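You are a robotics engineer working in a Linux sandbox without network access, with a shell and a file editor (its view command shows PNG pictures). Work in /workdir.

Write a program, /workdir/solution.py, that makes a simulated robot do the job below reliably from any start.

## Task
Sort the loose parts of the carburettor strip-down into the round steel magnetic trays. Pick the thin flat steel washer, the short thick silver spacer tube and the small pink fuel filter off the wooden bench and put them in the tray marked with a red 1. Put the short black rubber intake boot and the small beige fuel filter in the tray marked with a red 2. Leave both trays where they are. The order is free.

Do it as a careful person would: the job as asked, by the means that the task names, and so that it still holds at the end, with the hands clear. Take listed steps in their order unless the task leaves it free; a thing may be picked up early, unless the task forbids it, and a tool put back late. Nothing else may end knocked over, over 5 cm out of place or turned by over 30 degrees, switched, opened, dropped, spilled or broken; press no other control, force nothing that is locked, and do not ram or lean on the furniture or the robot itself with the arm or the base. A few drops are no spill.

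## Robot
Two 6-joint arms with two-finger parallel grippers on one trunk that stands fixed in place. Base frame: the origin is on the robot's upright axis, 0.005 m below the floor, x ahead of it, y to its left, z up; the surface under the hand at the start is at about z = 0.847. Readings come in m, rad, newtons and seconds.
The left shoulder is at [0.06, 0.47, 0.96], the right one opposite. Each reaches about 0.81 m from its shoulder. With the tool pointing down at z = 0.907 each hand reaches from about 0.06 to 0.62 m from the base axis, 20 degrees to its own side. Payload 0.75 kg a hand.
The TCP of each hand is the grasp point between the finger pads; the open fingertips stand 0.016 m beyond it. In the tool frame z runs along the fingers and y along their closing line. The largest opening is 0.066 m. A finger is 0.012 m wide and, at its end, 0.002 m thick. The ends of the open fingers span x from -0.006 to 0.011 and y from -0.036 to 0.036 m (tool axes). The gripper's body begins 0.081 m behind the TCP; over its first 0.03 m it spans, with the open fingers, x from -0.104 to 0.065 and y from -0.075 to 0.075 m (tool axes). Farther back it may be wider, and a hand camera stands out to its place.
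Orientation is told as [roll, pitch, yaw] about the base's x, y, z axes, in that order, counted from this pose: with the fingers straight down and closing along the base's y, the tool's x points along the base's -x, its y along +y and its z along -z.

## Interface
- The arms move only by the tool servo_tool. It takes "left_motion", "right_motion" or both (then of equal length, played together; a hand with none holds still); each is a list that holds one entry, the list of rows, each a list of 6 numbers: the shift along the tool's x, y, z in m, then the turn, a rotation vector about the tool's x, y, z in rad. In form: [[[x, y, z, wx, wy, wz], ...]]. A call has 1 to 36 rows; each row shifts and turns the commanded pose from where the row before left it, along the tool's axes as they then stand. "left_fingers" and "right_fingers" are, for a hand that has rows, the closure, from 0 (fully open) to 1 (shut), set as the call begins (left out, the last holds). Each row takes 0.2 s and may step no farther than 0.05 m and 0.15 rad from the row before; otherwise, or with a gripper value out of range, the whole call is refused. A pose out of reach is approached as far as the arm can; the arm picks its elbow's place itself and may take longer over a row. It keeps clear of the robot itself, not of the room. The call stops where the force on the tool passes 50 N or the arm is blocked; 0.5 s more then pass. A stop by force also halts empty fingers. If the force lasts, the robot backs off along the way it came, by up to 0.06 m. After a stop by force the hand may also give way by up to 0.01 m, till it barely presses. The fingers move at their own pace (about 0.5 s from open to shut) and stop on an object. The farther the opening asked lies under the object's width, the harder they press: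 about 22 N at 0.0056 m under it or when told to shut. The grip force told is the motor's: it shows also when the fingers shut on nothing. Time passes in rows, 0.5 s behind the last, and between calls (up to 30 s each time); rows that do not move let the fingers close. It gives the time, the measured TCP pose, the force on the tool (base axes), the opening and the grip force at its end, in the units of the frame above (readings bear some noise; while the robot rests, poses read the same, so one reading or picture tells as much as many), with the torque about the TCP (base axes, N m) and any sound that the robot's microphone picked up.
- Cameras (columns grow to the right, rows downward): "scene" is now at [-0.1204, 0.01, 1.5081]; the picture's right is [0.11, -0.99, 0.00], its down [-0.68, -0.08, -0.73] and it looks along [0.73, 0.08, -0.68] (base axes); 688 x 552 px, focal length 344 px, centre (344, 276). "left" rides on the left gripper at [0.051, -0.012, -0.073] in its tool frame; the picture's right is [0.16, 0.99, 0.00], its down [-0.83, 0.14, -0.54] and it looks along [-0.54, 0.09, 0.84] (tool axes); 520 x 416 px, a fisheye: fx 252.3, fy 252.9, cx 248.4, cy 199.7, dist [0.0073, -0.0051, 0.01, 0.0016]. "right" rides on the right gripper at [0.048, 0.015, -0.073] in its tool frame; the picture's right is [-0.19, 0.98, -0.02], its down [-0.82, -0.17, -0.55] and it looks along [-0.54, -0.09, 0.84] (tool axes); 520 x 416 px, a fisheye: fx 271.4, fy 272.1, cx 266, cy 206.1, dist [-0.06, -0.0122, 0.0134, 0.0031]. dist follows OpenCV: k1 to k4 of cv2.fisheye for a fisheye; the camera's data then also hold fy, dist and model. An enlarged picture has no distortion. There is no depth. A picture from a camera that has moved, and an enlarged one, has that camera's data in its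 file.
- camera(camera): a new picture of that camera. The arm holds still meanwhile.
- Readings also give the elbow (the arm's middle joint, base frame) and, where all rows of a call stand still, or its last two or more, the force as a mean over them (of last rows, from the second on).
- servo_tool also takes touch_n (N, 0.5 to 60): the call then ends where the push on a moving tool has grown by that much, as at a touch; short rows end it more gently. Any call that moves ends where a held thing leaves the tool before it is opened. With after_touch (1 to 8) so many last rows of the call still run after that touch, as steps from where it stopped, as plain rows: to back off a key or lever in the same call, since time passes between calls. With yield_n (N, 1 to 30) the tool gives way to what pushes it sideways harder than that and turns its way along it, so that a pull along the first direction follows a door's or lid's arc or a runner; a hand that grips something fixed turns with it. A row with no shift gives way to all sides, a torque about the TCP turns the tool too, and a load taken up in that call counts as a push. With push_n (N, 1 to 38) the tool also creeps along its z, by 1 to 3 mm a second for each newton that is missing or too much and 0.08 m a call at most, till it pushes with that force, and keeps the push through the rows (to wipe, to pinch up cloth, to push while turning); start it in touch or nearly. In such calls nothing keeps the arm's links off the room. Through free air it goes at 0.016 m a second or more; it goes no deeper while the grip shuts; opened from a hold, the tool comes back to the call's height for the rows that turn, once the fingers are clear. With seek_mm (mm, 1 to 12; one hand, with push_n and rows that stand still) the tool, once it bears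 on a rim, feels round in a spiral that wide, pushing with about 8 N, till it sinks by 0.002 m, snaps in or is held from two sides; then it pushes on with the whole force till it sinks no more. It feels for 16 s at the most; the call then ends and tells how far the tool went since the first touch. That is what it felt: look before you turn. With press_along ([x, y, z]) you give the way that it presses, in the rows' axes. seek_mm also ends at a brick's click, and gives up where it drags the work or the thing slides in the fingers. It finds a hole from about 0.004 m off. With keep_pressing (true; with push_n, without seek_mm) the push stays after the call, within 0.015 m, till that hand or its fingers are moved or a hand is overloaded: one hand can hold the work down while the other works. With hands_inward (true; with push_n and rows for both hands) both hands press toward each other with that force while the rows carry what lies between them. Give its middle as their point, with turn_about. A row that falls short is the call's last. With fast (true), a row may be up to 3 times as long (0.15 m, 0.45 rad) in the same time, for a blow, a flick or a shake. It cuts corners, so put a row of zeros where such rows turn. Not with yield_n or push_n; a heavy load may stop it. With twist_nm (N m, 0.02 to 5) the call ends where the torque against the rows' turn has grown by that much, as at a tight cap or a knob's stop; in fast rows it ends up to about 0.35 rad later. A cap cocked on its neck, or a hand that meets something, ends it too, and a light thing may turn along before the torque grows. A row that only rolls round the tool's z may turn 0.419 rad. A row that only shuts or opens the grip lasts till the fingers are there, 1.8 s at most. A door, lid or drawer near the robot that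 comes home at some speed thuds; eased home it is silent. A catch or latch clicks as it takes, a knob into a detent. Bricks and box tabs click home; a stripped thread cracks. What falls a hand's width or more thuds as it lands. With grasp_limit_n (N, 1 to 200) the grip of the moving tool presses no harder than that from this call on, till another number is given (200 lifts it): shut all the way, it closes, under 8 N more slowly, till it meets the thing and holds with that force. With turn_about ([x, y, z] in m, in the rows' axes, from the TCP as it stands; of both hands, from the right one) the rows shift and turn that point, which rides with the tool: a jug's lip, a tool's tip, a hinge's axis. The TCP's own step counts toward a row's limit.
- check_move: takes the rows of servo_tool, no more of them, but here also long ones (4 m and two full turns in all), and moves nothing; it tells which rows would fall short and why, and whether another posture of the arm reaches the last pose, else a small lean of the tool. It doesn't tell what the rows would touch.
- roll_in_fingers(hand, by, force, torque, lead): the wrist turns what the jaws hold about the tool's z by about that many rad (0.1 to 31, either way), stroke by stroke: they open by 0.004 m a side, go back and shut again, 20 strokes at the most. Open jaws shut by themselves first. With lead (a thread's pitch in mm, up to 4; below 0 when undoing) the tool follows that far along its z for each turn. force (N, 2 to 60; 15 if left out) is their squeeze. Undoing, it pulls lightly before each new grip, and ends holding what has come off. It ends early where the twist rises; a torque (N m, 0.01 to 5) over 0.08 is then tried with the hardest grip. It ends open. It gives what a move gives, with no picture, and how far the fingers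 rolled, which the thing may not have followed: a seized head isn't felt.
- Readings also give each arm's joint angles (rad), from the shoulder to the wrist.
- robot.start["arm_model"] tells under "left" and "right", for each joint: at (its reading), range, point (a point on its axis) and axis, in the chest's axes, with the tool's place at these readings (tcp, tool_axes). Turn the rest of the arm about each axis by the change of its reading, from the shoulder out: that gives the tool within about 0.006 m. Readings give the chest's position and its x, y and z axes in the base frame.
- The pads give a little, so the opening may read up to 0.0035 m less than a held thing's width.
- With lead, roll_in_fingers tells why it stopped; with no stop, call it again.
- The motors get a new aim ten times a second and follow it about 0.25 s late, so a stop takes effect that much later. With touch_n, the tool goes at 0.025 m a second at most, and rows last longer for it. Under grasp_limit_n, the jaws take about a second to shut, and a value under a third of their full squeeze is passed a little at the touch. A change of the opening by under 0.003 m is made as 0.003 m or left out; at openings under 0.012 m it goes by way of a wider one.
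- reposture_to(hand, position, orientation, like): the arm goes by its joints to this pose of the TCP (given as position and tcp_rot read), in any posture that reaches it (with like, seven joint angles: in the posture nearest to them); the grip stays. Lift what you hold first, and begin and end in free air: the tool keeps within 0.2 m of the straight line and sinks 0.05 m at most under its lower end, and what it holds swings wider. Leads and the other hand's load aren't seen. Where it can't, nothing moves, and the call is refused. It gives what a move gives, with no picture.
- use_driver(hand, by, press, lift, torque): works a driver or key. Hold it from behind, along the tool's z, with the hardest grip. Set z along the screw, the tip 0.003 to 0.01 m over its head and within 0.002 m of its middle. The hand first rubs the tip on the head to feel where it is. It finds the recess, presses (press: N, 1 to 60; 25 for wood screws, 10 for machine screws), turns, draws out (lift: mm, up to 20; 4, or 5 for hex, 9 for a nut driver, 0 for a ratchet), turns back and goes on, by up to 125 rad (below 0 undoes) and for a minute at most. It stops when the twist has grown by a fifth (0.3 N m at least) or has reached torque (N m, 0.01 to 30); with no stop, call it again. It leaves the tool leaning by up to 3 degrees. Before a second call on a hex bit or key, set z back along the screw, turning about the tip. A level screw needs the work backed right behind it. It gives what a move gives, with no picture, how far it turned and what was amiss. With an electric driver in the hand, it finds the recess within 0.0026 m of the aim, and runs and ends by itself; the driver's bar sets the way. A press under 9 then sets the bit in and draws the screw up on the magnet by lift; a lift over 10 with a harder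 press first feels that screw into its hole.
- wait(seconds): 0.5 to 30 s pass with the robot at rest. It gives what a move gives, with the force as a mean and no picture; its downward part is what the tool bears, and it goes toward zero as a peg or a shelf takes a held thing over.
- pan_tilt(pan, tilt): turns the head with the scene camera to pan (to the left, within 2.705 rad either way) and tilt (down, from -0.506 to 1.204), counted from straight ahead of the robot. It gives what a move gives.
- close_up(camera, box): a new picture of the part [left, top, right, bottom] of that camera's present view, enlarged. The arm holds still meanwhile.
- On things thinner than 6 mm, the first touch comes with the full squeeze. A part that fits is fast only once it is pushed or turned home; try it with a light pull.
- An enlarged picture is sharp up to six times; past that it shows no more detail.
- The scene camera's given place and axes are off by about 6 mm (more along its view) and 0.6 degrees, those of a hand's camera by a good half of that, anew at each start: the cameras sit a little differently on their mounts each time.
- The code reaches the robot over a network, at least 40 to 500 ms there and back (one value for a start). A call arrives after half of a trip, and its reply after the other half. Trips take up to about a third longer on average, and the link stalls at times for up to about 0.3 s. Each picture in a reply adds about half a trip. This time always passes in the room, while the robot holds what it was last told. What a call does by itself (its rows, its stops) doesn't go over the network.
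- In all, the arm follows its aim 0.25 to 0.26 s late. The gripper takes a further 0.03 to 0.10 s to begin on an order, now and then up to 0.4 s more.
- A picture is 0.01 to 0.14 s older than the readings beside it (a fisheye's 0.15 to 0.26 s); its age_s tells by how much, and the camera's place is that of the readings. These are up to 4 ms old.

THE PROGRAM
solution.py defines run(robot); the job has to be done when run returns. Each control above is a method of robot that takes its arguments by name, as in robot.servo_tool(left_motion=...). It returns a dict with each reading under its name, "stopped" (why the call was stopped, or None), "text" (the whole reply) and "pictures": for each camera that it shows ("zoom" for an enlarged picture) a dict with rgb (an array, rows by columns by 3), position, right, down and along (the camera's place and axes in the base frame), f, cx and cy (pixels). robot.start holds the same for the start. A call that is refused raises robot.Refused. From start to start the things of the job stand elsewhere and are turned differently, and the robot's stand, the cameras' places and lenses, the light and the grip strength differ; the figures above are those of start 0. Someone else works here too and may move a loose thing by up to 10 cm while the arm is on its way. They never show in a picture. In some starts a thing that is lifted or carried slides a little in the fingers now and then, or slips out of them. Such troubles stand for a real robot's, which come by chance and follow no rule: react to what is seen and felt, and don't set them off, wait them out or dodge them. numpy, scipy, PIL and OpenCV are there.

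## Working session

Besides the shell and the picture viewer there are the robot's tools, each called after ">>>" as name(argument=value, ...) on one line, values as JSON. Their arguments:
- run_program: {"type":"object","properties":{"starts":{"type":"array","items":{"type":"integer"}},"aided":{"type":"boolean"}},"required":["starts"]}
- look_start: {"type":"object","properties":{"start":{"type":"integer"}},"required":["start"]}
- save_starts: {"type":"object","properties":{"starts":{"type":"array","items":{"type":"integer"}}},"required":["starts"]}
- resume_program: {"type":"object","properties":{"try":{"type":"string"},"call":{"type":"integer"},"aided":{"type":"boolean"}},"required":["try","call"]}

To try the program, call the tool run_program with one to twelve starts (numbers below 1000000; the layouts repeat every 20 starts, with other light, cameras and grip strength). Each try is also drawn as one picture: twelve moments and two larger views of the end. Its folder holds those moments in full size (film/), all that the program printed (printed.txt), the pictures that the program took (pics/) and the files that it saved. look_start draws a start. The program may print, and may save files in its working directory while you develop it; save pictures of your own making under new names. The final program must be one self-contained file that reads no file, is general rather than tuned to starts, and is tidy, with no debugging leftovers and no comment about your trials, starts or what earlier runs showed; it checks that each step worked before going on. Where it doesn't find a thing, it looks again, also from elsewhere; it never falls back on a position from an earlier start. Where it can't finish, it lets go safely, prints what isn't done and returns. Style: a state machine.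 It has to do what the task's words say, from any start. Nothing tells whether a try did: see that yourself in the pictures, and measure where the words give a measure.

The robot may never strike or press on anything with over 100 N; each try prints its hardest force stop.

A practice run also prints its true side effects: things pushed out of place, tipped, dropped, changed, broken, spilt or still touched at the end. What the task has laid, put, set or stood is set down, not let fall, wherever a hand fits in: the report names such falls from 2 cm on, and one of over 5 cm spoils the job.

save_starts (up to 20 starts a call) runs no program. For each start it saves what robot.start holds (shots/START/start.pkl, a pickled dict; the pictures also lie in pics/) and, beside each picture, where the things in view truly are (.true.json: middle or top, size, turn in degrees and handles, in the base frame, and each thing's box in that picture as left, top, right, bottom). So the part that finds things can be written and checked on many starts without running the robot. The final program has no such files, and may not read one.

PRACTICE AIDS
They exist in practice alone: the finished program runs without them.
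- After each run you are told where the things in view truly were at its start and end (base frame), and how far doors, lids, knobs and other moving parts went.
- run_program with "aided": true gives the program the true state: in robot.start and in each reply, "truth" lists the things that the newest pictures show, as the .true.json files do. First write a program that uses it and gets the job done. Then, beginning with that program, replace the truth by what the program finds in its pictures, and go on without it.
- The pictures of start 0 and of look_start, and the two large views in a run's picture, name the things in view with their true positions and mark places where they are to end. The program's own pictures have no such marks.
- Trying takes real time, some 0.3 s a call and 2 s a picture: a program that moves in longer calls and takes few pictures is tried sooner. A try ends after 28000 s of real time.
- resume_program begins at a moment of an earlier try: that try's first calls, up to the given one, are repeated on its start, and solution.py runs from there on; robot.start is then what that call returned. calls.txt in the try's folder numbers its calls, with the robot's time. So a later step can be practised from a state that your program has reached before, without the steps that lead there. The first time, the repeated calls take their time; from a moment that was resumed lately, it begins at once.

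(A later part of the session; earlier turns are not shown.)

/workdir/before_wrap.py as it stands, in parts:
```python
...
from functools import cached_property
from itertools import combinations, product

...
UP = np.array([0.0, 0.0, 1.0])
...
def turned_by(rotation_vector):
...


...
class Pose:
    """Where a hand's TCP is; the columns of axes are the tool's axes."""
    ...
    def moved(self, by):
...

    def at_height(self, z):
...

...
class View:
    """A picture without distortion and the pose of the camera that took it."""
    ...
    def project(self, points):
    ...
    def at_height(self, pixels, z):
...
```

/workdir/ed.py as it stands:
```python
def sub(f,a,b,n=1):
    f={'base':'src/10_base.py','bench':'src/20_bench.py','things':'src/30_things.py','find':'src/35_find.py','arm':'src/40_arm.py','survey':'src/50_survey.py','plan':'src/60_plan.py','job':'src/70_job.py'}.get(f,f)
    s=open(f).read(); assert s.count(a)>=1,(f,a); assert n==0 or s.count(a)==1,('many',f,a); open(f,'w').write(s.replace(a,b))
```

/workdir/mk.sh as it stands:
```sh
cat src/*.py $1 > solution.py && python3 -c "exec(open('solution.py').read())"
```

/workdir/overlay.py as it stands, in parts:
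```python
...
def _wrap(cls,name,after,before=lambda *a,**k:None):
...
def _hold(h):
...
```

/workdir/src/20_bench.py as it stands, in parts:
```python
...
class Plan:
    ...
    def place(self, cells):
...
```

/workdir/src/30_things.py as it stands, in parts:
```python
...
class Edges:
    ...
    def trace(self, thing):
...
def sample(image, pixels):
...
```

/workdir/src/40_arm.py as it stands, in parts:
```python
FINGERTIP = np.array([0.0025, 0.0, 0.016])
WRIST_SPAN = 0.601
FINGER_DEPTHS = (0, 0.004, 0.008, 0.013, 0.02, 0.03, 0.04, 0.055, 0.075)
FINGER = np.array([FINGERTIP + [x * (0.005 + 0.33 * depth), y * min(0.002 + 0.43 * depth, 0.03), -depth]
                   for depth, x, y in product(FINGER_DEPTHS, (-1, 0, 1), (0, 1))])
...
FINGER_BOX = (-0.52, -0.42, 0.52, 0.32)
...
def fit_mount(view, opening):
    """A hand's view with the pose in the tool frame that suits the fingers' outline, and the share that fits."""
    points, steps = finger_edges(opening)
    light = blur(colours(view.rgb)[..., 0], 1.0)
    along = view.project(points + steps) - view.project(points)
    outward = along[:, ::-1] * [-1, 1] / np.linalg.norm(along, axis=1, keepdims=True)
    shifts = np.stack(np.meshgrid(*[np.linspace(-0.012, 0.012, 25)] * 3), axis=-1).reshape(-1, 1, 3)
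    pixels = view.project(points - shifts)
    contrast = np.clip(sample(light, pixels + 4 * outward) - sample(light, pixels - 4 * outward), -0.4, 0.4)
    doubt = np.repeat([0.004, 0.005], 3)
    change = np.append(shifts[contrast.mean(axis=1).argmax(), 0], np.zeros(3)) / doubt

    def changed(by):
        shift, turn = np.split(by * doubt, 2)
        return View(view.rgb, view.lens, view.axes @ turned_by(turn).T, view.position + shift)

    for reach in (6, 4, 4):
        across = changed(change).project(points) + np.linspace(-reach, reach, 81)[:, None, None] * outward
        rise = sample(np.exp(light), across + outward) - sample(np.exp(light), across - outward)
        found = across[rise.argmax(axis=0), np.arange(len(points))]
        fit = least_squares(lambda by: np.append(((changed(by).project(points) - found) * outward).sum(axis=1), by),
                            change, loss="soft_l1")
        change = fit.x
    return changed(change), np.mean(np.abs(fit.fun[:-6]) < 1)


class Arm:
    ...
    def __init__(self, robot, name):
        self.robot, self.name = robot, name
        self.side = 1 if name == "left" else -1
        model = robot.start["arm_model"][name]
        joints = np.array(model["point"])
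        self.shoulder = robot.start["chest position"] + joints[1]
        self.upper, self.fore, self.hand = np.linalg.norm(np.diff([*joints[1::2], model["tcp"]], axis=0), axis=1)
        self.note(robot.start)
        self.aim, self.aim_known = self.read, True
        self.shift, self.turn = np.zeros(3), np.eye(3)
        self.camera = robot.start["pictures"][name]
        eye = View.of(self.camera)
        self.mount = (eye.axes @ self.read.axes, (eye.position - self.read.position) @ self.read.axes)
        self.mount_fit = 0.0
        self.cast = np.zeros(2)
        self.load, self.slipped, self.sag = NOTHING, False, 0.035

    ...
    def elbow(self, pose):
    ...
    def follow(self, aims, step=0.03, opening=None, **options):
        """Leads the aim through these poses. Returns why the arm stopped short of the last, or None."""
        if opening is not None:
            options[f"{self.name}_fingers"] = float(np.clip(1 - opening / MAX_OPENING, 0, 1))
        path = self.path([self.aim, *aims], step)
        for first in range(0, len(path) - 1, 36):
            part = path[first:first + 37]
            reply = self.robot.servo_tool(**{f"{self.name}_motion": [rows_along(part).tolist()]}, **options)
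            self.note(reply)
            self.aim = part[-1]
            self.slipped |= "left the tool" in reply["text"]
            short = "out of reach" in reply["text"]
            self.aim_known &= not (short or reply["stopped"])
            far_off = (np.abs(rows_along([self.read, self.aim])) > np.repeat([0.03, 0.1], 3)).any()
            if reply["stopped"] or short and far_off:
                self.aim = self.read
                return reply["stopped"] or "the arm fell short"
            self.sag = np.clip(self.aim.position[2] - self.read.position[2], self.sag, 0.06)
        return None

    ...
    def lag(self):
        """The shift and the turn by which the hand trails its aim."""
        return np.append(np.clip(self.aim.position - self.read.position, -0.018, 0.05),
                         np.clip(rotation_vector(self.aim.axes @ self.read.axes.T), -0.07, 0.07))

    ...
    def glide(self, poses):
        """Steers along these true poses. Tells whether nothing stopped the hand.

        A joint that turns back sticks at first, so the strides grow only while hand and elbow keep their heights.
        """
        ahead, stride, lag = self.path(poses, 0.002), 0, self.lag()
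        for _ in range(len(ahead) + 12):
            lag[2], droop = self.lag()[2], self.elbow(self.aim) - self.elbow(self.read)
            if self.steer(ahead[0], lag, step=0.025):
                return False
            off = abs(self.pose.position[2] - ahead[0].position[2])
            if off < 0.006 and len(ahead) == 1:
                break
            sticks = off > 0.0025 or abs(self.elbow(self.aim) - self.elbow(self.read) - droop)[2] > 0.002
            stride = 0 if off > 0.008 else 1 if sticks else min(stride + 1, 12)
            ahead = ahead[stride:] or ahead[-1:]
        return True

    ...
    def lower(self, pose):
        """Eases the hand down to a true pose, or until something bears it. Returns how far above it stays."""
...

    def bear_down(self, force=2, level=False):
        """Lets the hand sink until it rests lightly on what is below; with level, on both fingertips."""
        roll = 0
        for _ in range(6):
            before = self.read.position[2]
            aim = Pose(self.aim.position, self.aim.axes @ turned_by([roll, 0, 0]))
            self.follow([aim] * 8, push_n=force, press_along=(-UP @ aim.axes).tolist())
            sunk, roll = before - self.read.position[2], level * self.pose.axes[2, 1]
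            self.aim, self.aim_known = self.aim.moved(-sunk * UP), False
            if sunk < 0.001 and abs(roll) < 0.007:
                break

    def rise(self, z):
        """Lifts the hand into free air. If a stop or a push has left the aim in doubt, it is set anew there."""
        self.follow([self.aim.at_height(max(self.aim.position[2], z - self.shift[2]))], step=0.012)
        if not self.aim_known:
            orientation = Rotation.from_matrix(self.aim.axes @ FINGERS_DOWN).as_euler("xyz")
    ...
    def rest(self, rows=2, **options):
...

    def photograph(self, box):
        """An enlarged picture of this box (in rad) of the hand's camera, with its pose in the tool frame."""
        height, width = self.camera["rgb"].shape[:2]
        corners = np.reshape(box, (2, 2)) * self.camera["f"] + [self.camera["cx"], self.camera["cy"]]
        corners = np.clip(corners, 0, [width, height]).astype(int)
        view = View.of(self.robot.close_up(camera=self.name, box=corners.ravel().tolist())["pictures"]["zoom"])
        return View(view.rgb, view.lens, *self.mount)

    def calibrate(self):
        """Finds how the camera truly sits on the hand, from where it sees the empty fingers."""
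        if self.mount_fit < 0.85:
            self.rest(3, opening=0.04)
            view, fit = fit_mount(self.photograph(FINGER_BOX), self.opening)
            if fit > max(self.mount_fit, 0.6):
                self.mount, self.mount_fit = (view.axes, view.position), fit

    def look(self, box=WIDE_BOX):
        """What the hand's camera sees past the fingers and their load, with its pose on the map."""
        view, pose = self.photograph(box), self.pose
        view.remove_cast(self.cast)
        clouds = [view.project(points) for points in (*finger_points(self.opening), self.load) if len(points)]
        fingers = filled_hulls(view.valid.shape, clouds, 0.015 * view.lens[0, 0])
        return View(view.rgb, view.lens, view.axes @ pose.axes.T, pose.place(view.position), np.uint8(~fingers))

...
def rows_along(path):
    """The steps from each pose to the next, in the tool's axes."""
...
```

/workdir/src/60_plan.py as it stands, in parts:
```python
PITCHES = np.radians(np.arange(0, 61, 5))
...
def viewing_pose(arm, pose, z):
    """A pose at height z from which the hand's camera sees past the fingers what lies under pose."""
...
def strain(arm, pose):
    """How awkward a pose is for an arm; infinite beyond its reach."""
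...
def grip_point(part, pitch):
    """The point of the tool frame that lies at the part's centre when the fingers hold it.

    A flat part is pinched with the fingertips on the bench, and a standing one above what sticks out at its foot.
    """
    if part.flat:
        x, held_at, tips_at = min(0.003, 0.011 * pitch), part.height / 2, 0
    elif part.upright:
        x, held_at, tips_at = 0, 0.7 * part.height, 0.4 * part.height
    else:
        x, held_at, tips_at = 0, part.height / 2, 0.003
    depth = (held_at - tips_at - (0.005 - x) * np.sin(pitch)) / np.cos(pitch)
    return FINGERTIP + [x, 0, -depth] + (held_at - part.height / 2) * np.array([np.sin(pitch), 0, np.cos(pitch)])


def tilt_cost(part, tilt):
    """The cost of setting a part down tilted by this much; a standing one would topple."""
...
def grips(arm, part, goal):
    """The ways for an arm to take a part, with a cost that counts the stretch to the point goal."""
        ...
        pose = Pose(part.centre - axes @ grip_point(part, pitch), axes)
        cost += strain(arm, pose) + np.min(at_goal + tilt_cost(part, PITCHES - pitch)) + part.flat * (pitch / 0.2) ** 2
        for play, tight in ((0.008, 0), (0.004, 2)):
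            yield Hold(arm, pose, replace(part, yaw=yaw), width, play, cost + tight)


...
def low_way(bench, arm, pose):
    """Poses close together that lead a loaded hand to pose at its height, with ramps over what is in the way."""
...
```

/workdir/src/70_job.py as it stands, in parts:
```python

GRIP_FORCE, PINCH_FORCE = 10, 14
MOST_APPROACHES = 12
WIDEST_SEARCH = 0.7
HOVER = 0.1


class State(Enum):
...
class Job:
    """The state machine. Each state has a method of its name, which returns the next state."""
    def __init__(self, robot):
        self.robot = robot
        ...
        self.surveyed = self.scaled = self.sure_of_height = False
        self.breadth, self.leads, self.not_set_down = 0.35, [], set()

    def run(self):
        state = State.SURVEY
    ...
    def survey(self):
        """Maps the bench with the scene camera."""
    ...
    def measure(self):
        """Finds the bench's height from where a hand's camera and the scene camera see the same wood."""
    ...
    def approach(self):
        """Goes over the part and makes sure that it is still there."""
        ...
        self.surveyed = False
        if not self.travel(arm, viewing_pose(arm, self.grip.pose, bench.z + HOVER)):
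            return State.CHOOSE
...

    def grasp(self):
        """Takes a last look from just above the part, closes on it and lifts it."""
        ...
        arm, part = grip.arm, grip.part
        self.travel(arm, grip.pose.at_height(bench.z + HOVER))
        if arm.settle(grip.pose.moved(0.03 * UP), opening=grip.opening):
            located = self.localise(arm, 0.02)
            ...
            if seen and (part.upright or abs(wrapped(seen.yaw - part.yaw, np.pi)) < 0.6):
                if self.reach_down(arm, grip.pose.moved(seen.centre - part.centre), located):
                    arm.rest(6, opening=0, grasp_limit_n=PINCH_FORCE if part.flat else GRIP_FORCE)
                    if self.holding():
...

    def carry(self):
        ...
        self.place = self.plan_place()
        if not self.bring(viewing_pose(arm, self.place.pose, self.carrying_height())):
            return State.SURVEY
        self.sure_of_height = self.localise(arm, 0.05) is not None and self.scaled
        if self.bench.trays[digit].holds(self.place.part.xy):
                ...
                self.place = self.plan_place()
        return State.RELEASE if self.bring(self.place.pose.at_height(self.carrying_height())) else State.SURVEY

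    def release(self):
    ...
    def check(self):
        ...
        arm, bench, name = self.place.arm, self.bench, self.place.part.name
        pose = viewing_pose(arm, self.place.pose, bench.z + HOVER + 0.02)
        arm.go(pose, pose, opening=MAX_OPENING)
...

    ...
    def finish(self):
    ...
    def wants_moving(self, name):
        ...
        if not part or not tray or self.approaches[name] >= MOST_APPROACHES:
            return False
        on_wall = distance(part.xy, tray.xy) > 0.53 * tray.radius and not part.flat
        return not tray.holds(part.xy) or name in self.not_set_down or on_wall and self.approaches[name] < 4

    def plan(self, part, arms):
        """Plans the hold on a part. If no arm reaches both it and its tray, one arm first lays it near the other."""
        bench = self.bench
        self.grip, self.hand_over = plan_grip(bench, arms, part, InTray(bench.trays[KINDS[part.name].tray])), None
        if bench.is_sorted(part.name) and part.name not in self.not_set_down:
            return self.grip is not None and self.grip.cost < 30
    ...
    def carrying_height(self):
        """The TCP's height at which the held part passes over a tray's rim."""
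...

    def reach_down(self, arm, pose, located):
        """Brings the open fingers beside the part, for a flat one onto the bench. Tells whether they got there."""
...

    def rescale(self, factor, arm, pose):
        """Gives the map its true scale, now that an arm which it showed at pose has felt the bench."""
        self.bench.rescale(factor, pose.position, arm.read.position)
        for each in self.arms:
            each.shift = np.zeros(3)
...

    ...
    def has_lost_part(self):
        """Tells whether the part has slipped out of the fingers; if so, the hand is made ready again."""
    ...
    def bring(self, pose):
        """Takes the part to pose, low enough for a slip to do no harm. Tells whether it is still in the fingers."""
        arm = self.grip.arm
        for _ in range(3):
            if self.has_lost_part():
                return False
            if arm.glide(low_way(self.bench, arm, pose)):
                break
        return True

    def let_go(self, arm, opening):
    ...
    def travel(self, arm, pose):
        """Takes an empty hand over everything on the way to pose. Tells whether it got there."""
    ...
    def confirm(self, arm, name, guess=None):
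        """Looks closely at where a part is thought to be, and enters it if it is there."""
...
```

```bash
cd /workdir && cp -r src src_037 && cat > e1.py <<'EOF'
from ed import sub
# calibration
sub('arm','''    shifts = np.stack(np.meshgrid(*[np.linspace(-0.012, 0.012, 25)] * 3), axis=-1).reshape(-1, 1, 3)
    pixels = view.project(points - shifts)
    contrast = np.clip(sample(light, pixels + 4 * outward) - sample(light, pixels - 4 * outward), -0.4, 0.4)
    doubt = np.repeat([0.004, 0.005], 3)
    change = np.append(shifts[contrast.mean(axis=1).argmax(), 0], np.zeros(3)) / doubt

    def changed(by):
        shift, turn = np.split(by * doubt, 2)
        return View(view.rgb, view.lens, view.axes @ turned_by(turn).T, view.position + shift)

''','''    doubt = np.repeat([0.004, 0.005], 3)

    def contrast(pixels):
        return np.clip(sample(light, pixels + 4 * outward) - sample(light, pixels - 4 * outward), -0.4, 0.4)

    def changed(by):
        shift, turn = np.split(by * doubt, 2)
        return View(view.rgb, view.lens, view.axes @ turned_by(turn).T, view.position + shift)

    shifts = np.stack(np.meshgrid(*[np.linspace(-0.012, 0.012, 25)] * 3), axis=-1).reshape(-1, 1, 3)
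    change = np.append(shifts[contrast(view.project(points - shifts)).mean(axis=1).argmax(), 0], np.zeros(3)) / doubt
''')
sub('arm','''    return changed(change), np.mean(np.abs(fit.fun[:-6]) < 1)
''','''    return changed(change), np.mean((np.abs(fit.fun[:-6]) < 1) & (contrast(found) > 0.2))
''')
sub('arm','''        self.mount = (eye.axes @ self.read.axes, (eye.position - self.read.position) @ self.read.axes)
        self.mount_fit = 0.0
''','''        self.given_mount = (eye.axes @ self.read.axes, (eye.position - self.read.position) @ self.read.axes)
        self.mount, self.mount_fit, self.calibrated = self.given_mount, 0.0, False
''')
sub('arm','''        """Finds how the camera truly sits on the hand, from where it sees the empty fingers."""
        if self.mount_fit < 0.85:
            self.rest(3, opening=0.04)
            view, fit = fit_mount(self.photograph(FINGER_BOX), self.opening)
''','''        """Finds how the camera truly sits on the hand from where it sees the empty fingers, till two looks agree."""
        if not self.calibrated:
            self.rest(3, opening=0.04)
            view, fit = fit_mount(self.photograph(FINGER_BOX, self.given_mount), self.opening)
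            self.calibrated = min(fit, self.mount_fit) > 0.75 and np.linalg.norm(view.position - self.mount[1]) < 0.0015
''')
sub('arm','''    def photograph(self, box):
        """An enlarged picture of this box (in rad) of the hand's camera, with its pose in the tool frame."""''','''    def photograph(self, box, mount):
        """An enlarged picture of this box (in rad) of the hand's camera, with mount as its pose in the tool frame."""''')
sub('arm','''        return View(view.rgb, view.lens, *self.mount)''','''        return View(view.rgb, view.lens, *mount)''')
sub('arm','''self.photograph(box), self.pose''','''self.photograph(box, self.mount), self.pose''')
# sag
sub('arm','''WRIST_SPAN = 0.601
''','''WRIST_SPAN = 0.601
USUAL_SAG, MOST_SAG = 0.045, 0.1
''')
sub('arm','NOTHING, False, 0.035','NOTHING, False, USUAL_SAG')
sub('arm','self.sag, 0.06)','self.sag, MOST_SAG)')
sub('arm','-0.018, 0.05),','-0.018, MOST_SAG),')
sub('arm','''        """Steers along these true poses. Tells whether nothing stopped the hand.
''','''        """Steers along these true poses. Tells whether the hand got to the last.
''')
sub('arm','''                return False
            off = abs(self.pose.position[2] - ahead[0].position[2])
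            if off < 0.006 and len(ahead) == 1:
                break
            sticks = off > 0.0025 or abs(self.elbow(self.aim) - self.elbow(self.read) - droop)[2] > 0.002
            stride = 0 if off > 0.008 else 1 if sticks else min(stride + 1, 12)
            ahead = ahead[stride:] or ahead[-1:]
        return True
''','''                break
            too_low = ahead[0].position[2] - self.pose.position[2]
            if too_low < 0.006 and len(ahead) == 1:
                return True
            sticks = abs(too_low) > 0.0025 or abs(self.elbow(self.aim) - self.elbow(self.read) - droop)[2] > 0.002
            stride = 0 if too_low > 0.008 else 1 if sticks else min(stride + 1, 12)
            ahead = ahead[stride:] or ahead[-1:]
        return False
''')
sub('arm','''    def bear_down(self, force=2, level=False):
        """Lets the hand sink until it rests lightly on what is below; with level, on both fingertips."""
        roll = 0
        for _ in range(6):
            before = self.read.position[2]
            aim = Pose(self.aim.position, self.aim.axes @ turned_by([roll, 0, 0]))
            self.follow([aim] * 8, push_n=force, press_along=(-UP @ aim.axes).tolist())
            sunk, roll = before - self.read.position[2], level * self.pose.axes[2, 1]
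            self.aim, self.aim_known = self.aim.moved(-sunk * UP), False
            if sunk < 0.001 and abs(roll) < 0.007:
                break

    def rise(self, z):
        """Lifts the hand into free air. If a stop or a push has left the aim in doubt, it is set anew there."""
        self.follow([self.aim.at_height(max(self.aim.position[2], z - self.shift[2]))], step=0.012)
''','''    def press(self, aim, force):
        """Goes to an aim nearby while pressing down with this force. Returns how far the hand sank."""
        before = self.read.position[2]
        stopped = self.follow([aim] * 8, push_n=force, press_along=(-UP @ aim.axes).tolist())
        sunk = before - self.read.position[2]
        self.aim, self.aim_known = self.read if stopped else aim.moved(-sunk * UP), False
        return sunk

    def bear_down(self, force=2):
        """Lets the hand sink until it rests on what is below."""
        for _ in range(6):
            if self.press(self.aim, force) < 0.001:
                break

    def slide(self, pose, tolerances):
        """Slides the fingertips over what they rest on to a true pose, within these shifts and turns of the tool."""
        for _ in range(8):
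            off = rows_along([self.pose, pose.at_height(self.pose.position[2])])[0]
            if (np.abs(off) < tolerances).all():
                break
            self.press(Pose(self.aim.place(off[:3]), self.aim.axes @ turned_by(off[3:])), 2)

    def rise(self, z):
        """Lifts the hand to z at least. If a stop or a push has left the aim in doubt, it is set anew there."""
        for _ in range(3):
            if self.pose.position[2] < z - 0.005:
                self.follow([self.aim.at_height(z + self.sag - self.shift[2])], step=0.012)
''')
# washer planning
sub('plan','''    A flat part is pinched with the fingertips on the bench, and a standing one above what sticks out at its foot.
    """
    if part.flat:
        x, held_at, tips_at = min(0.003, 0.011 * pitch), part.height / 2, 0
''','''    A flat part is pinched where the fingertips touch the bench, which for leaning fingers is at their corners.
    A standing one is held above what sticks out at its foot.
    """
    if part.flat:
        x, held_at, tips_at = np.interp(pitch, [0, 0.09, 0.35], [0.001, 0.0042, 0.006]), part.height / 2, 0
''')
sub('plan','''        cost += strain(arm, pose) + np.min(at_goal + tilt_cost(part, PITCHES - pitch)) + part.flat * (pitch / 0.2) ** 2
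''','''        cost += strain(arm, pose) + np.min(at_goal + tilt_cost(part, PITCHES - pitch))
        if part.flat and pitch:
            cost += 6 + (pitch / 0.15) ** 2
''')
# job
sub('job','''GRIP_FORCE, PINCH_FORCE = 10, 14
''','''GRIP_FORCE, PINCH_FORCE, PINCH_PRESS = 10, 20, 8
PINCH_ROLLS = np.radians([0, 0, 0.9, -0.9, 0.4, -0.4, 1.5, -1.5])
''')
sub('job','HOVER = 0.1\n','HOVER = 0.06\n')
sub('job','viewing_pose(arm, self.grip.pose, bench.z + HOVER)','viewing_pose(arm, self.grip.pose, bench.z + HOVER + arm.sag)')
sub('job','''        self.travel(arm, grip.pose.at_height(bench.z + HOVER))
''','''        self.travel(arm, grip.pose.at_height(bench.z + HOVER + arm.sag))
        arm.calibrate()
''')
sub('job','bench.z + HOVER + 0.02)','bench.z + HOVER + arm.sag + 0.015)')
sub('job','''        if not self.bring(viewing_pose(arm, self.place.pose, self.carrying_height())):
            return State.SURVEY
''','''        mishap = self.bring(viewing_pose(arm, self.place.pose, self.carrying_height()))
        if mishap:
            return mishap
''')
sub('job','''        return State.RELEASE if self.bring(self.place.pose.at_height(self.carrying_height())) else State.SURVEY
''','''        return self.bring(self.place.pose.at_height(self.carrying_height())) or State.RELEASE
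''')
sub('job','''        """Takes the part to pose, low enough for a slip to do no harm. Tells whether it is still in the fingers."""
        arm = self.grip.arm
        for _ in range(3):
            if self.has_lost_part():
                return False
            if arm.glide(low_way(self.bench, arm, pose)):
                break
        return True
''','''        """Takes the part to pose, low enough for a slip to do no harm. If that fails, returns the state to go to."""
        arm = self.grip.arm
        for _ in range(3):
            arrived = arm.glide(low_way(self.bench, arm, pose))
            if self.has_lost_part():
                return State.SURVEY
            if arrived:
                return None
        return State.RECOVER
''')
sub('job','''                if self.reach_down(arm, grip.pose.moved(seen.centre - part.centre), located):
''','''                pose = grip.pose.moved(seen.centre - part.centre)
                if self.touch_down(pose, located) if part.flat else arm.lower(pose) < (0.005 if self.scaled else 0.008):
''')
s=open('src/70_job.py').read()
a=s.index('    def reach_down('); b=s.index('    def rescale(')
s=s[:a]+'''    def touch_down(self, pose, located):
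        """Sets both open fingertips on the bench beside a flat part. Tells whether they got there.

        They must lie level to a degree, so after two failed pinches the hand is rolled a little either way.
        """
        arm, part = self.grip.arm, self.grip.part
        camera = arm.pose.place(arm.mount[1])[2] - self.bench.z
        arm.lower(pose.moved((0.004 if self.scaled else 0.008) * UP))
        arm.bear_down()
        early = arm.pose.position[2] - pose.position[2]
        if abs(early) > 0.014:
            return False
        if located and not self.scaled:
            self.rescale(1 - early / camera, arm, arm.pose.at_height(pose.position[2]))
        else:
            arm.shift = arm.shift - early * UP
        self.confirm(arm, part.name)
        pose = self.grip.pose.moved(self.bench.parts[part.name].centre - part.centre)
        tolerances = [0.0007 if pose.pitch > 0.05 else 0.002, 0.002, np.inf, 0.005, 0.03, 0.1]
        arm.slide(Pose(pose.position, pose.axes @ turned_by([next(self.rolls), 0, 0])), tolerances)
        arm.bear_down(PINCH_PRESS)
        return True

'''+s[b:]
open('src/70_job.py','w').write(s)
sub('job','''        self.breadth, self.leads, self.not_set_down = 0.35, [], set()
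''','''        self.breadth, self.leads, self.not_set_down = 0.35, [], set()
        self.rolls = cycle(PINCH_ROLLS)
''')
sub('base','import combinations, product','import combinations, cycle, product')
EOF
python3 e1.py && cat > exp9.py <<'EOF'

_W=[]
def run(robot):
    global PINCH_FORCE,PINCH_PRESS
    j=Job(robot); out=[]
    try:
        j.survey(); j.measure(); B=j.bench
        for case in CASES:
            c=dict(roll=0,force=20,press=8); c.update(case)
            PINCH_FORCE,PINCH_PRESS=c['force'],c['press']; j.rolls=cycle([-np.radians(c['roll'])]); j.approaches.clear()
            if 'washer' not in B.parts: j.survey()
            if 'washer' not in B.parts: out.append('gone'); break
            s=State.CHOOSE
            for _ in range(3):
                if s is not State.GRASP and 'washer' in B.parts: j.plan(B.parts['washer'],j.arms); s=j.approach()
            if s is not State.GRASP: out.append('noapp'); continue
            a=j.grip.arm; _W.clear(); s=j.grasp(); res='MISS'
            if s is State.CARRY:
                g=j.grip; a.glide([g.pose.moved(0.012*UP)]); a.rest(3); res='LOST'
                B.parts['washer']=g.part
                if a.opening>0.005:
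                    res='OK'; a.lower(g.pose.moved(0.003*UP)); a.bear_down()
                else: a.rise(B.z+HOVER)
                j.let_go(a,g.opening)
            out.append(f"{' '.join(f'{k}{v}' for k,v in case.items())} | {_hold(j.grip)} | {' '.join(_W)} {res}")
    except Exception: print(traceback.format_exc()[-900:])
    j.finish()
    open('log.txt','w').write('\n'.join(_L)); open('cases.txt','w').write('\n'.join(out)+'\n'); print(' '.join(o.split()[-1] for o in out))
def _td(j,r,b,*x):
    a=j.grip.arm; p=a.pose; o=(j.bench.parts['washer'].centre-p.place(FINGERTIP))@p.axes*1e3
    _W.append(f"x{o[0]:.1f} y{o[1]:.1f} roll{np.degrees(p.axes[2,1]):.1f} pit{-np.degrees(p.axes[2,0]):.1f} F{np.linalg.norm(a.reply[a.name+'_force']):.0f} {a.reply['t']-b:.0f}s")
_wrap(Job,'touch_down',_td,lambda j,*x:j.grip.arm.reply['t'])
EOF
cat > cases.py <<'EOF'
CASES=[dict(m,roll=r) for m in (dict(force=20,press=8),dict(force=14,press=3)) for r in (0,1,-1,2,-2,3,-3)]
EOF
sh mk.sh "overlay.py trace.py exp9.py cases.py"; awk 'length>120 {print FILENAME":"FNR}' src/*.py
```

```text
(no output)
```

```bash
cd /workdir && python3 - <<'EOF'
from ed import sub
sub('job','self.rescale(1 - early / camera, arm, arm.pose.at_height(pose.position[2]))','self.rescale(1 - early / camera, arm, early)')
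sub('job','''    def rescale(self, factor, arm, pose):
        """Gives the map its true scale, now that an arm which it showed at pose has felt the bench."""
        self.bench.rescale(factor, pose.position, arm.read.position)
''','''    def rescale(self, factor, arm, early):
        """Gives the map its true scale and height, now that an arm has felt the bench this much too early."""
        under_camera = np.append(arm.pose.place(arm.mount[1])[:2], self.bench.z)
        self.bench.rescale(factor, under_camera, under_camera + early * UP - arm.shift)
''')
EOF
sh mk.sh "overlay.py trace.py exp9.py cases.py"
```

```text
(no output)
```

>>> run_program(starts=[27,49,52,56])

```text
start 27: the program ran to its end; ended at 605 s after 436 calls; force stops 1, the hardest at 50 N; side effects: none; picture: runs/039_start27/film.png
truly, at the start (base frame, m): steel washer middle [0.326, 0.366, 0.834], turned 49.0 degrees; magnetic tray 1 top [0.352, 0.223, 0.843], turned -1.0 degrees; intake boot middle [0.363, 0.048, 0.85], turned -130.0 degrees; magnetic tray 2 top [0.487, -0.052, 0.843], turned 11.0 degrees; spacer middle [0.451, 0.32, 0.844], turned -108.0 degrees; fuel filter middle [0.525, 0.378, 0.843], turned 101.0 degrees; fuel filter middle [0.384, -0.11, 0.843], turned -75.0 degrees; measuring jug middle [0.655, -0.33, 0.898], turned -158.0 degrees; magnetic tray middle [0.352, 0.223, 0.85], turned -1.0 degrees; jet spanner middle [0.572, 0.272, 0.835], turned -25.0 degrees
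truly, at the end (base frame, m): steel washer middle [0.342, 0.368, 0.834], turned 47.0 degrees; magnetic tray 1 top [0.352, 0.223, 0.843], turned -1.0 degrees; intake boot middle [0.363, 0.048, 0.85], turned -130.0 degrees; magnetic tray 2 top [0.487, -0.052, 0.843], turned 11.0 degrees; spacer middle [0.451, 0.32, 0.844], turned -108.0 degrees; fuel filter middle [0.525, 0.378, 0.843], turned 101.0 degrees; fuel filter middle [0.384, -0.11, 0.843], turned -75.0 degrees; magnetic tray middle [0.352, 0.223, 0.85], turned -1.0 degrees; jet spanner middle [0.572, 0.272, 0.835], turned -25.0 degrees
truly, parts that move: choke lever turns from 0 (shut) to 72 (open) degrees: -0 at the start, -0 to -0 on the way, -0 at the end; throttle lever turns from 0 (shut) to 55 (open) degrees: -0 at the start, -0 to -0 on the way, -0 at the end; fourth drain screw turns from 0 (shut) to 360 (open) degrees: -0 at the start, -0 to -0 on the way, -0 at the end; third drain screw turns from 0 (shut) to 360 (open) degrees: 0 at the start, 0 to 0 on the way, 0 at the end
OK OK OK LOST OK OK OK OK OK OK OK OK MISS OK

start 49: the program ran to its end; ended at 372 s after 277 calls; force stops 0; side effects: washer on the floor; washer was dropped, not set down; picture: runs/039_start49/film.png
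truly, at the start (base frame, m): steel washer middle [0.303, 0.151, 0.874], turned -4.0 degrees; magnetic tray 1 top [0.465, 0.07, 0.884], turned -85.0 degrees; intake boot middle [0.446, -0.067, 0.892], turned 28.0 degrees; magnetic tray 2 top [0.583, -0.046, 0.884], turned -85.0 degrees; spacer middle [0.483, 0.25, 0.885], turned -140.0 degrees; fuel filter middle [0.413, 0.294, 0.884], turned 112.0 degrees; fuel filter middle [0.431, -0.282, 0.884], turned 145.0 degrees; magnetic tray middle [0.465, 0.07, 0.891], turned -85.0 degrees; magnetic tray middle [0.583, -0.046, 0.889], turned -85.0 degrees; jet spanner middle [0.624, 0.224, 0.875], turned -20.0 degrees; brass brush middle [0.641, 0.128, 0.884], turned -10.0 degrees
truly, at the end (base frame, m): steel washer middle [0.493, 0.151, 0.002], turned -60.0 degrees; magnetic tray 1 top [0.465, 0.07, 0.884], turned -85.0 degrees; intake boot middle [0.446, -0.067, 0.892], turned 28.0 degrees; magnetic tray 2 top [0.583, -0.046, 0.884], turned -85.0 degrees; spacer middle [0.483, 0.25, 0.885], turned -140.0 degrees; fuel filter middle [0.413, 0.294, 0.884], turned 112.0 degrees; fuel filter middle [0.431, -0.282, 0.884], turned 145.0 degrees; float bowl middle [0.564, 0.565, 0.89], turned -77.0 degrees; float bowl middle [0.547, 0.636, 0.89], turned -77.0 degrees; choke lever middle [0.558, 0.686, 0.945], turned to -0.0 degrees (shut 0.0, open 72.0); top cover middle [0.654, 0.586, 0.974], turned -77.0 degrees; throttle lever middle [0.606, 0.684, 0.971], turned to -0.0 degrees (shut 0.0, open 55.0); carburettor bank middle [0.587, 0.683, 0.926], turned -77.0 degrees; float bowl middle [0.531, 0.707, 0.89], turned -77.0 degrees; measuring jug middle [0.699, -0.545, 0.941], turned -94.0 degrees; float bowl middle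 [0.515, 0.778, 0.89], turned -77.0 degrees
truly, parts that move: choke lever turns from 0 (shut) to 72 (open) degrees: -0 at the start, -0 to -0 on the way, -0 at the end; throttle lever turns from 0 (shut) to 55 (open) degrees: -0 at the start, -0 to -0 on the way, -0 at the end; fourth drain screw turns from 0 (shut) to 360 (open) degrees: 0 at the start, 0 to 0 on the way, 0 at the end; third drain screw turns from 0 (shut) to 360 (open) degrees: 0 at the start, 0 to 0 on the way, 0 at the end
OK OK OK LOST OK LOST LOST noapp OK noapp gone

start 52: the program ran to its end; ended at 628 s after 466 calls; force stops 0; side effects: none; picture: runs/039_start52/film.png
truly, at the start (base frame, m): magnetic tray 1 top [0.46, 0.012, 0.939], turned -109.0 degrees; intake boot middle [0.546, -0.198, 0.947], turned 155.0 degrees; magnetic tray 2 top [0.69, -0.13, 0.939], turned -88.0 degrees; spacer middle [0.474, 0.203, 0.94], turned 168.0 degrees; fuel filter middle [0.723, 0.188, 0.939], turned -68.0 degrees; fuel filter middle [0.671, -0.271, 0.939], turned -16.0 degrees; magnetic tray middle [0.46, 0.012, 0.946], turned -109.0 degrees
truly, at the end (base frame, m): steel washer middle [0.601, 0.11, 0.928], turned 123.0 degrees; magnetic tray 1 top [0.46, 0.012, 0.939], turned -109.0 degrees; intake boot middle [0.546, -0.198, 0.947], turned 155.0 degrees; magnetic tray 2 top [0.69, -0.13, 0.939], turned -88.0 degrees; spacer middle [0.474, 0.203, 0.94], turned 168.0 degrees; fuel filter middle [0.723, 0.188, 0.939], turned -68.0 degrees; fuel filter middle [0.671, -0.271, 0.939], turned -16.0 degrees; magnetic tray middle [0.46, 0.012, 0.946], turned -109.0 degrees; jet spanner middle [0.724, 0.109, 0.929], turned -2.0 degrees; brass brush middle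 [0.786, 0.032, 0.938], turned 17.0 degrees; magnetic tray middle [0.69, -0.13, 0.944], turned -88.0 degrees; flat screwdriver middle [0.953, 0.163, 0.941], turned -179.0 degrees; float bowl middle [0.704, 0.523, 0.945], turned -80.0 degrees; grease brush middle [0.859, -0.056, 0.932], turned 0.0 degrees
truly, parts that move: choke lever turns from 0 (shut) to 72 (open) degrees: -0 at the start, -0 to -0 on the way, -0 at the end; fourth drain screw turns from 0 (shut) to 360 (open) degrees: 0 at the start, 0 to 0 on the way, 0 at the end; third drain screw turns from 0 (shut) to 360 (open) degrees: 0 at the start, 0 to 0 on the way, 0 at the end
OK OK OK OK OK OK MISS OK OK OK OK OK OK LOST

start 56: the program ran to its end; ended at 714 s after 391 calls; force stops 0; side effects: none; picture: runs/039_start56/film.png
truly, at the start (base frame, m): steel washer middle [0.43, -0.463, 0.967], turned -163.0 degrees; magnetic tray 1 top [0.384, -0.596, 0.978], turned -144.0 degrees; intake boot middle [0.155, -0.777, 0.986], turned 176.0 degrees; magnetic tray 2 top [0.422, -0.835, 0.978], turned -136.0 degrees; spacer middle [0.484, -0.52, 0.979], turned -98.0 degrees; fuel filter middle [0.66, -0.486, 0.978], turned -18.0 degrees; fuel filter middle [0.235, -0.908, 0.978], turned 175.0 degrees; magnetic tray middle [0.384, -0.596, 0.986], turned -144.0 degrees
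truly, at the end (base frame, m): steel washer middle [0.444, -0.462, 0.967], turned -158.0 degrees; magnetic tray 1 top [0.384, -0.596, 0.978], turned -144.0 degrees; intake boot middle [0.155, -0.777, 0.986], turned 176.0 degrees; magnetic tray 2 top [0.422, -0.835, 0.978], turned -136.0 degrees; spacer middle [0.484, -0.52, 0.979], turned -98.0 degrees; fuel filter middle [0.66, -0.486, 0.978], turned -18.0 degrees; fuel filter middle [0.235, -0.908, 0.978], turned 175.0 degrees; magnetic tray middle [0.384, -0.596, 0.986], turned -144.0 degrees; jet spanner middle [0.577, -0.712, 0.968], turned -14.0 degrees; magnetic tray middle [0.422, -0.835, 0.984], turned -136.0 degrees
OK OK OK OK OK OK OK OK OK OK OK OK OK OK
```

```bash
cd /workdir && ls runs | tail -12 && cat runs/039_start49/cases.txt && ls runs/039_start49 runs/039_start49/pics | head -80
```

```text
031_start55
031_start57
032_start49
033_start49
034_start49
035_start49
036_start49
037_start49
039_start27
039_start49
039_start52
039_start56
force20 press8 roll0 | l washer p0 tw3 r0.407 w18+8 c1.5 | x2.8 y-1.2 roll0.2 pit0.7 F22 14s OK
force20 press8 roll1 | l washer p0 tw1 r0.408 w17+8 c1.0 | x1.7 y-1.3 roll1.2 pit0.4 F17 15s OK
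force20 press8 roll-1 | l washer p0 tw-0 r0.409 w18+8 c1.0 | x1.9 y0.5 roll-1.3 pit0.3 F15 14s OK
force20 press8 roll2 | l washer p0 tw0 r0.410 w18+8 c1.0 | x1.3 y-0.2 roll1.8 pit-0.0 F12 13s LOST
force20 press8 roll-2 | l washer p0 tw-0 r0.409 w18+8 c1.0 | x2.5 y0.6 roll-2.2 pit0.4 F13 13s OK
force20 press8 roll3 | l washer p0 tw0 r0.407 w18+8 c1.0 | x1.8 y-0.5 roll2.8 pit0.2 F13 12s LOST
force20 press8 roll-3 | l washer p0 tw-0 r0.404 w17+8 c1.0 | x0.0 y-1.0 roll-2.9 pit-0.1 F16 14s LOST
noapp
force14 press3 roll1 | l washer p0 tw-15 r0.406 w17+8 c1.1 | x2.5 y-0.3 roll1.2 pit0.2 F12 12s OK
noapp
gone
runs/039_start49:
calls.txt
cases.txt
film
film.png
log.txt
pics
printed.txt
scene0.pkl
solution.py

runs/039_start49/pics:
000_left.json
000_left.png
000_right.json
000_right.png
000_scene.json
000_scene.png
005_scene.json
005_scene.png
006_zoom.json
006_zoom.png
007_zoom.json
007_zoom.png
008_zoom.json
008_zoom.png
009_zoom.json
009_zoom.png
010_zoom.json
010_zoom.png
011_zoom.json
011_zoom.png
012_zoom.json
012_zoom.png
013_zoom.json
013_zoom.png
014_zoom.json
014_zoom.png
015_zoom.json
015_zoom.png
016_zoom.json
016_zoom.png
017_zoom.json
017_zoom.png
018_zoom.json
018_zoom.png
019_zoom.json
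019_zoom.png
020_zoom.json
020_zoom.png
021_zoom.json
021_zoom.png
022_zoom.json
022_zoom.png
023_zoom.json
023_zoom.png
027_scene.json
027_scene.png
028_zoom.json
028_zoom.png
029_zoom.json
029_zoom.png
034_zoom.json
034_zoom.png
035_zoom.json
035_zoom.png
040_zoom.json
040_zoom.png
041_zoom.json
041_zoom.png
042_zoom.json
042_zoom.png
046_zoom.json
046_zoom.png
050_zoom.json
050_zoom.png
051_zoom.json
051_zoom.png
056_zoom.json
056_zoom.png
```

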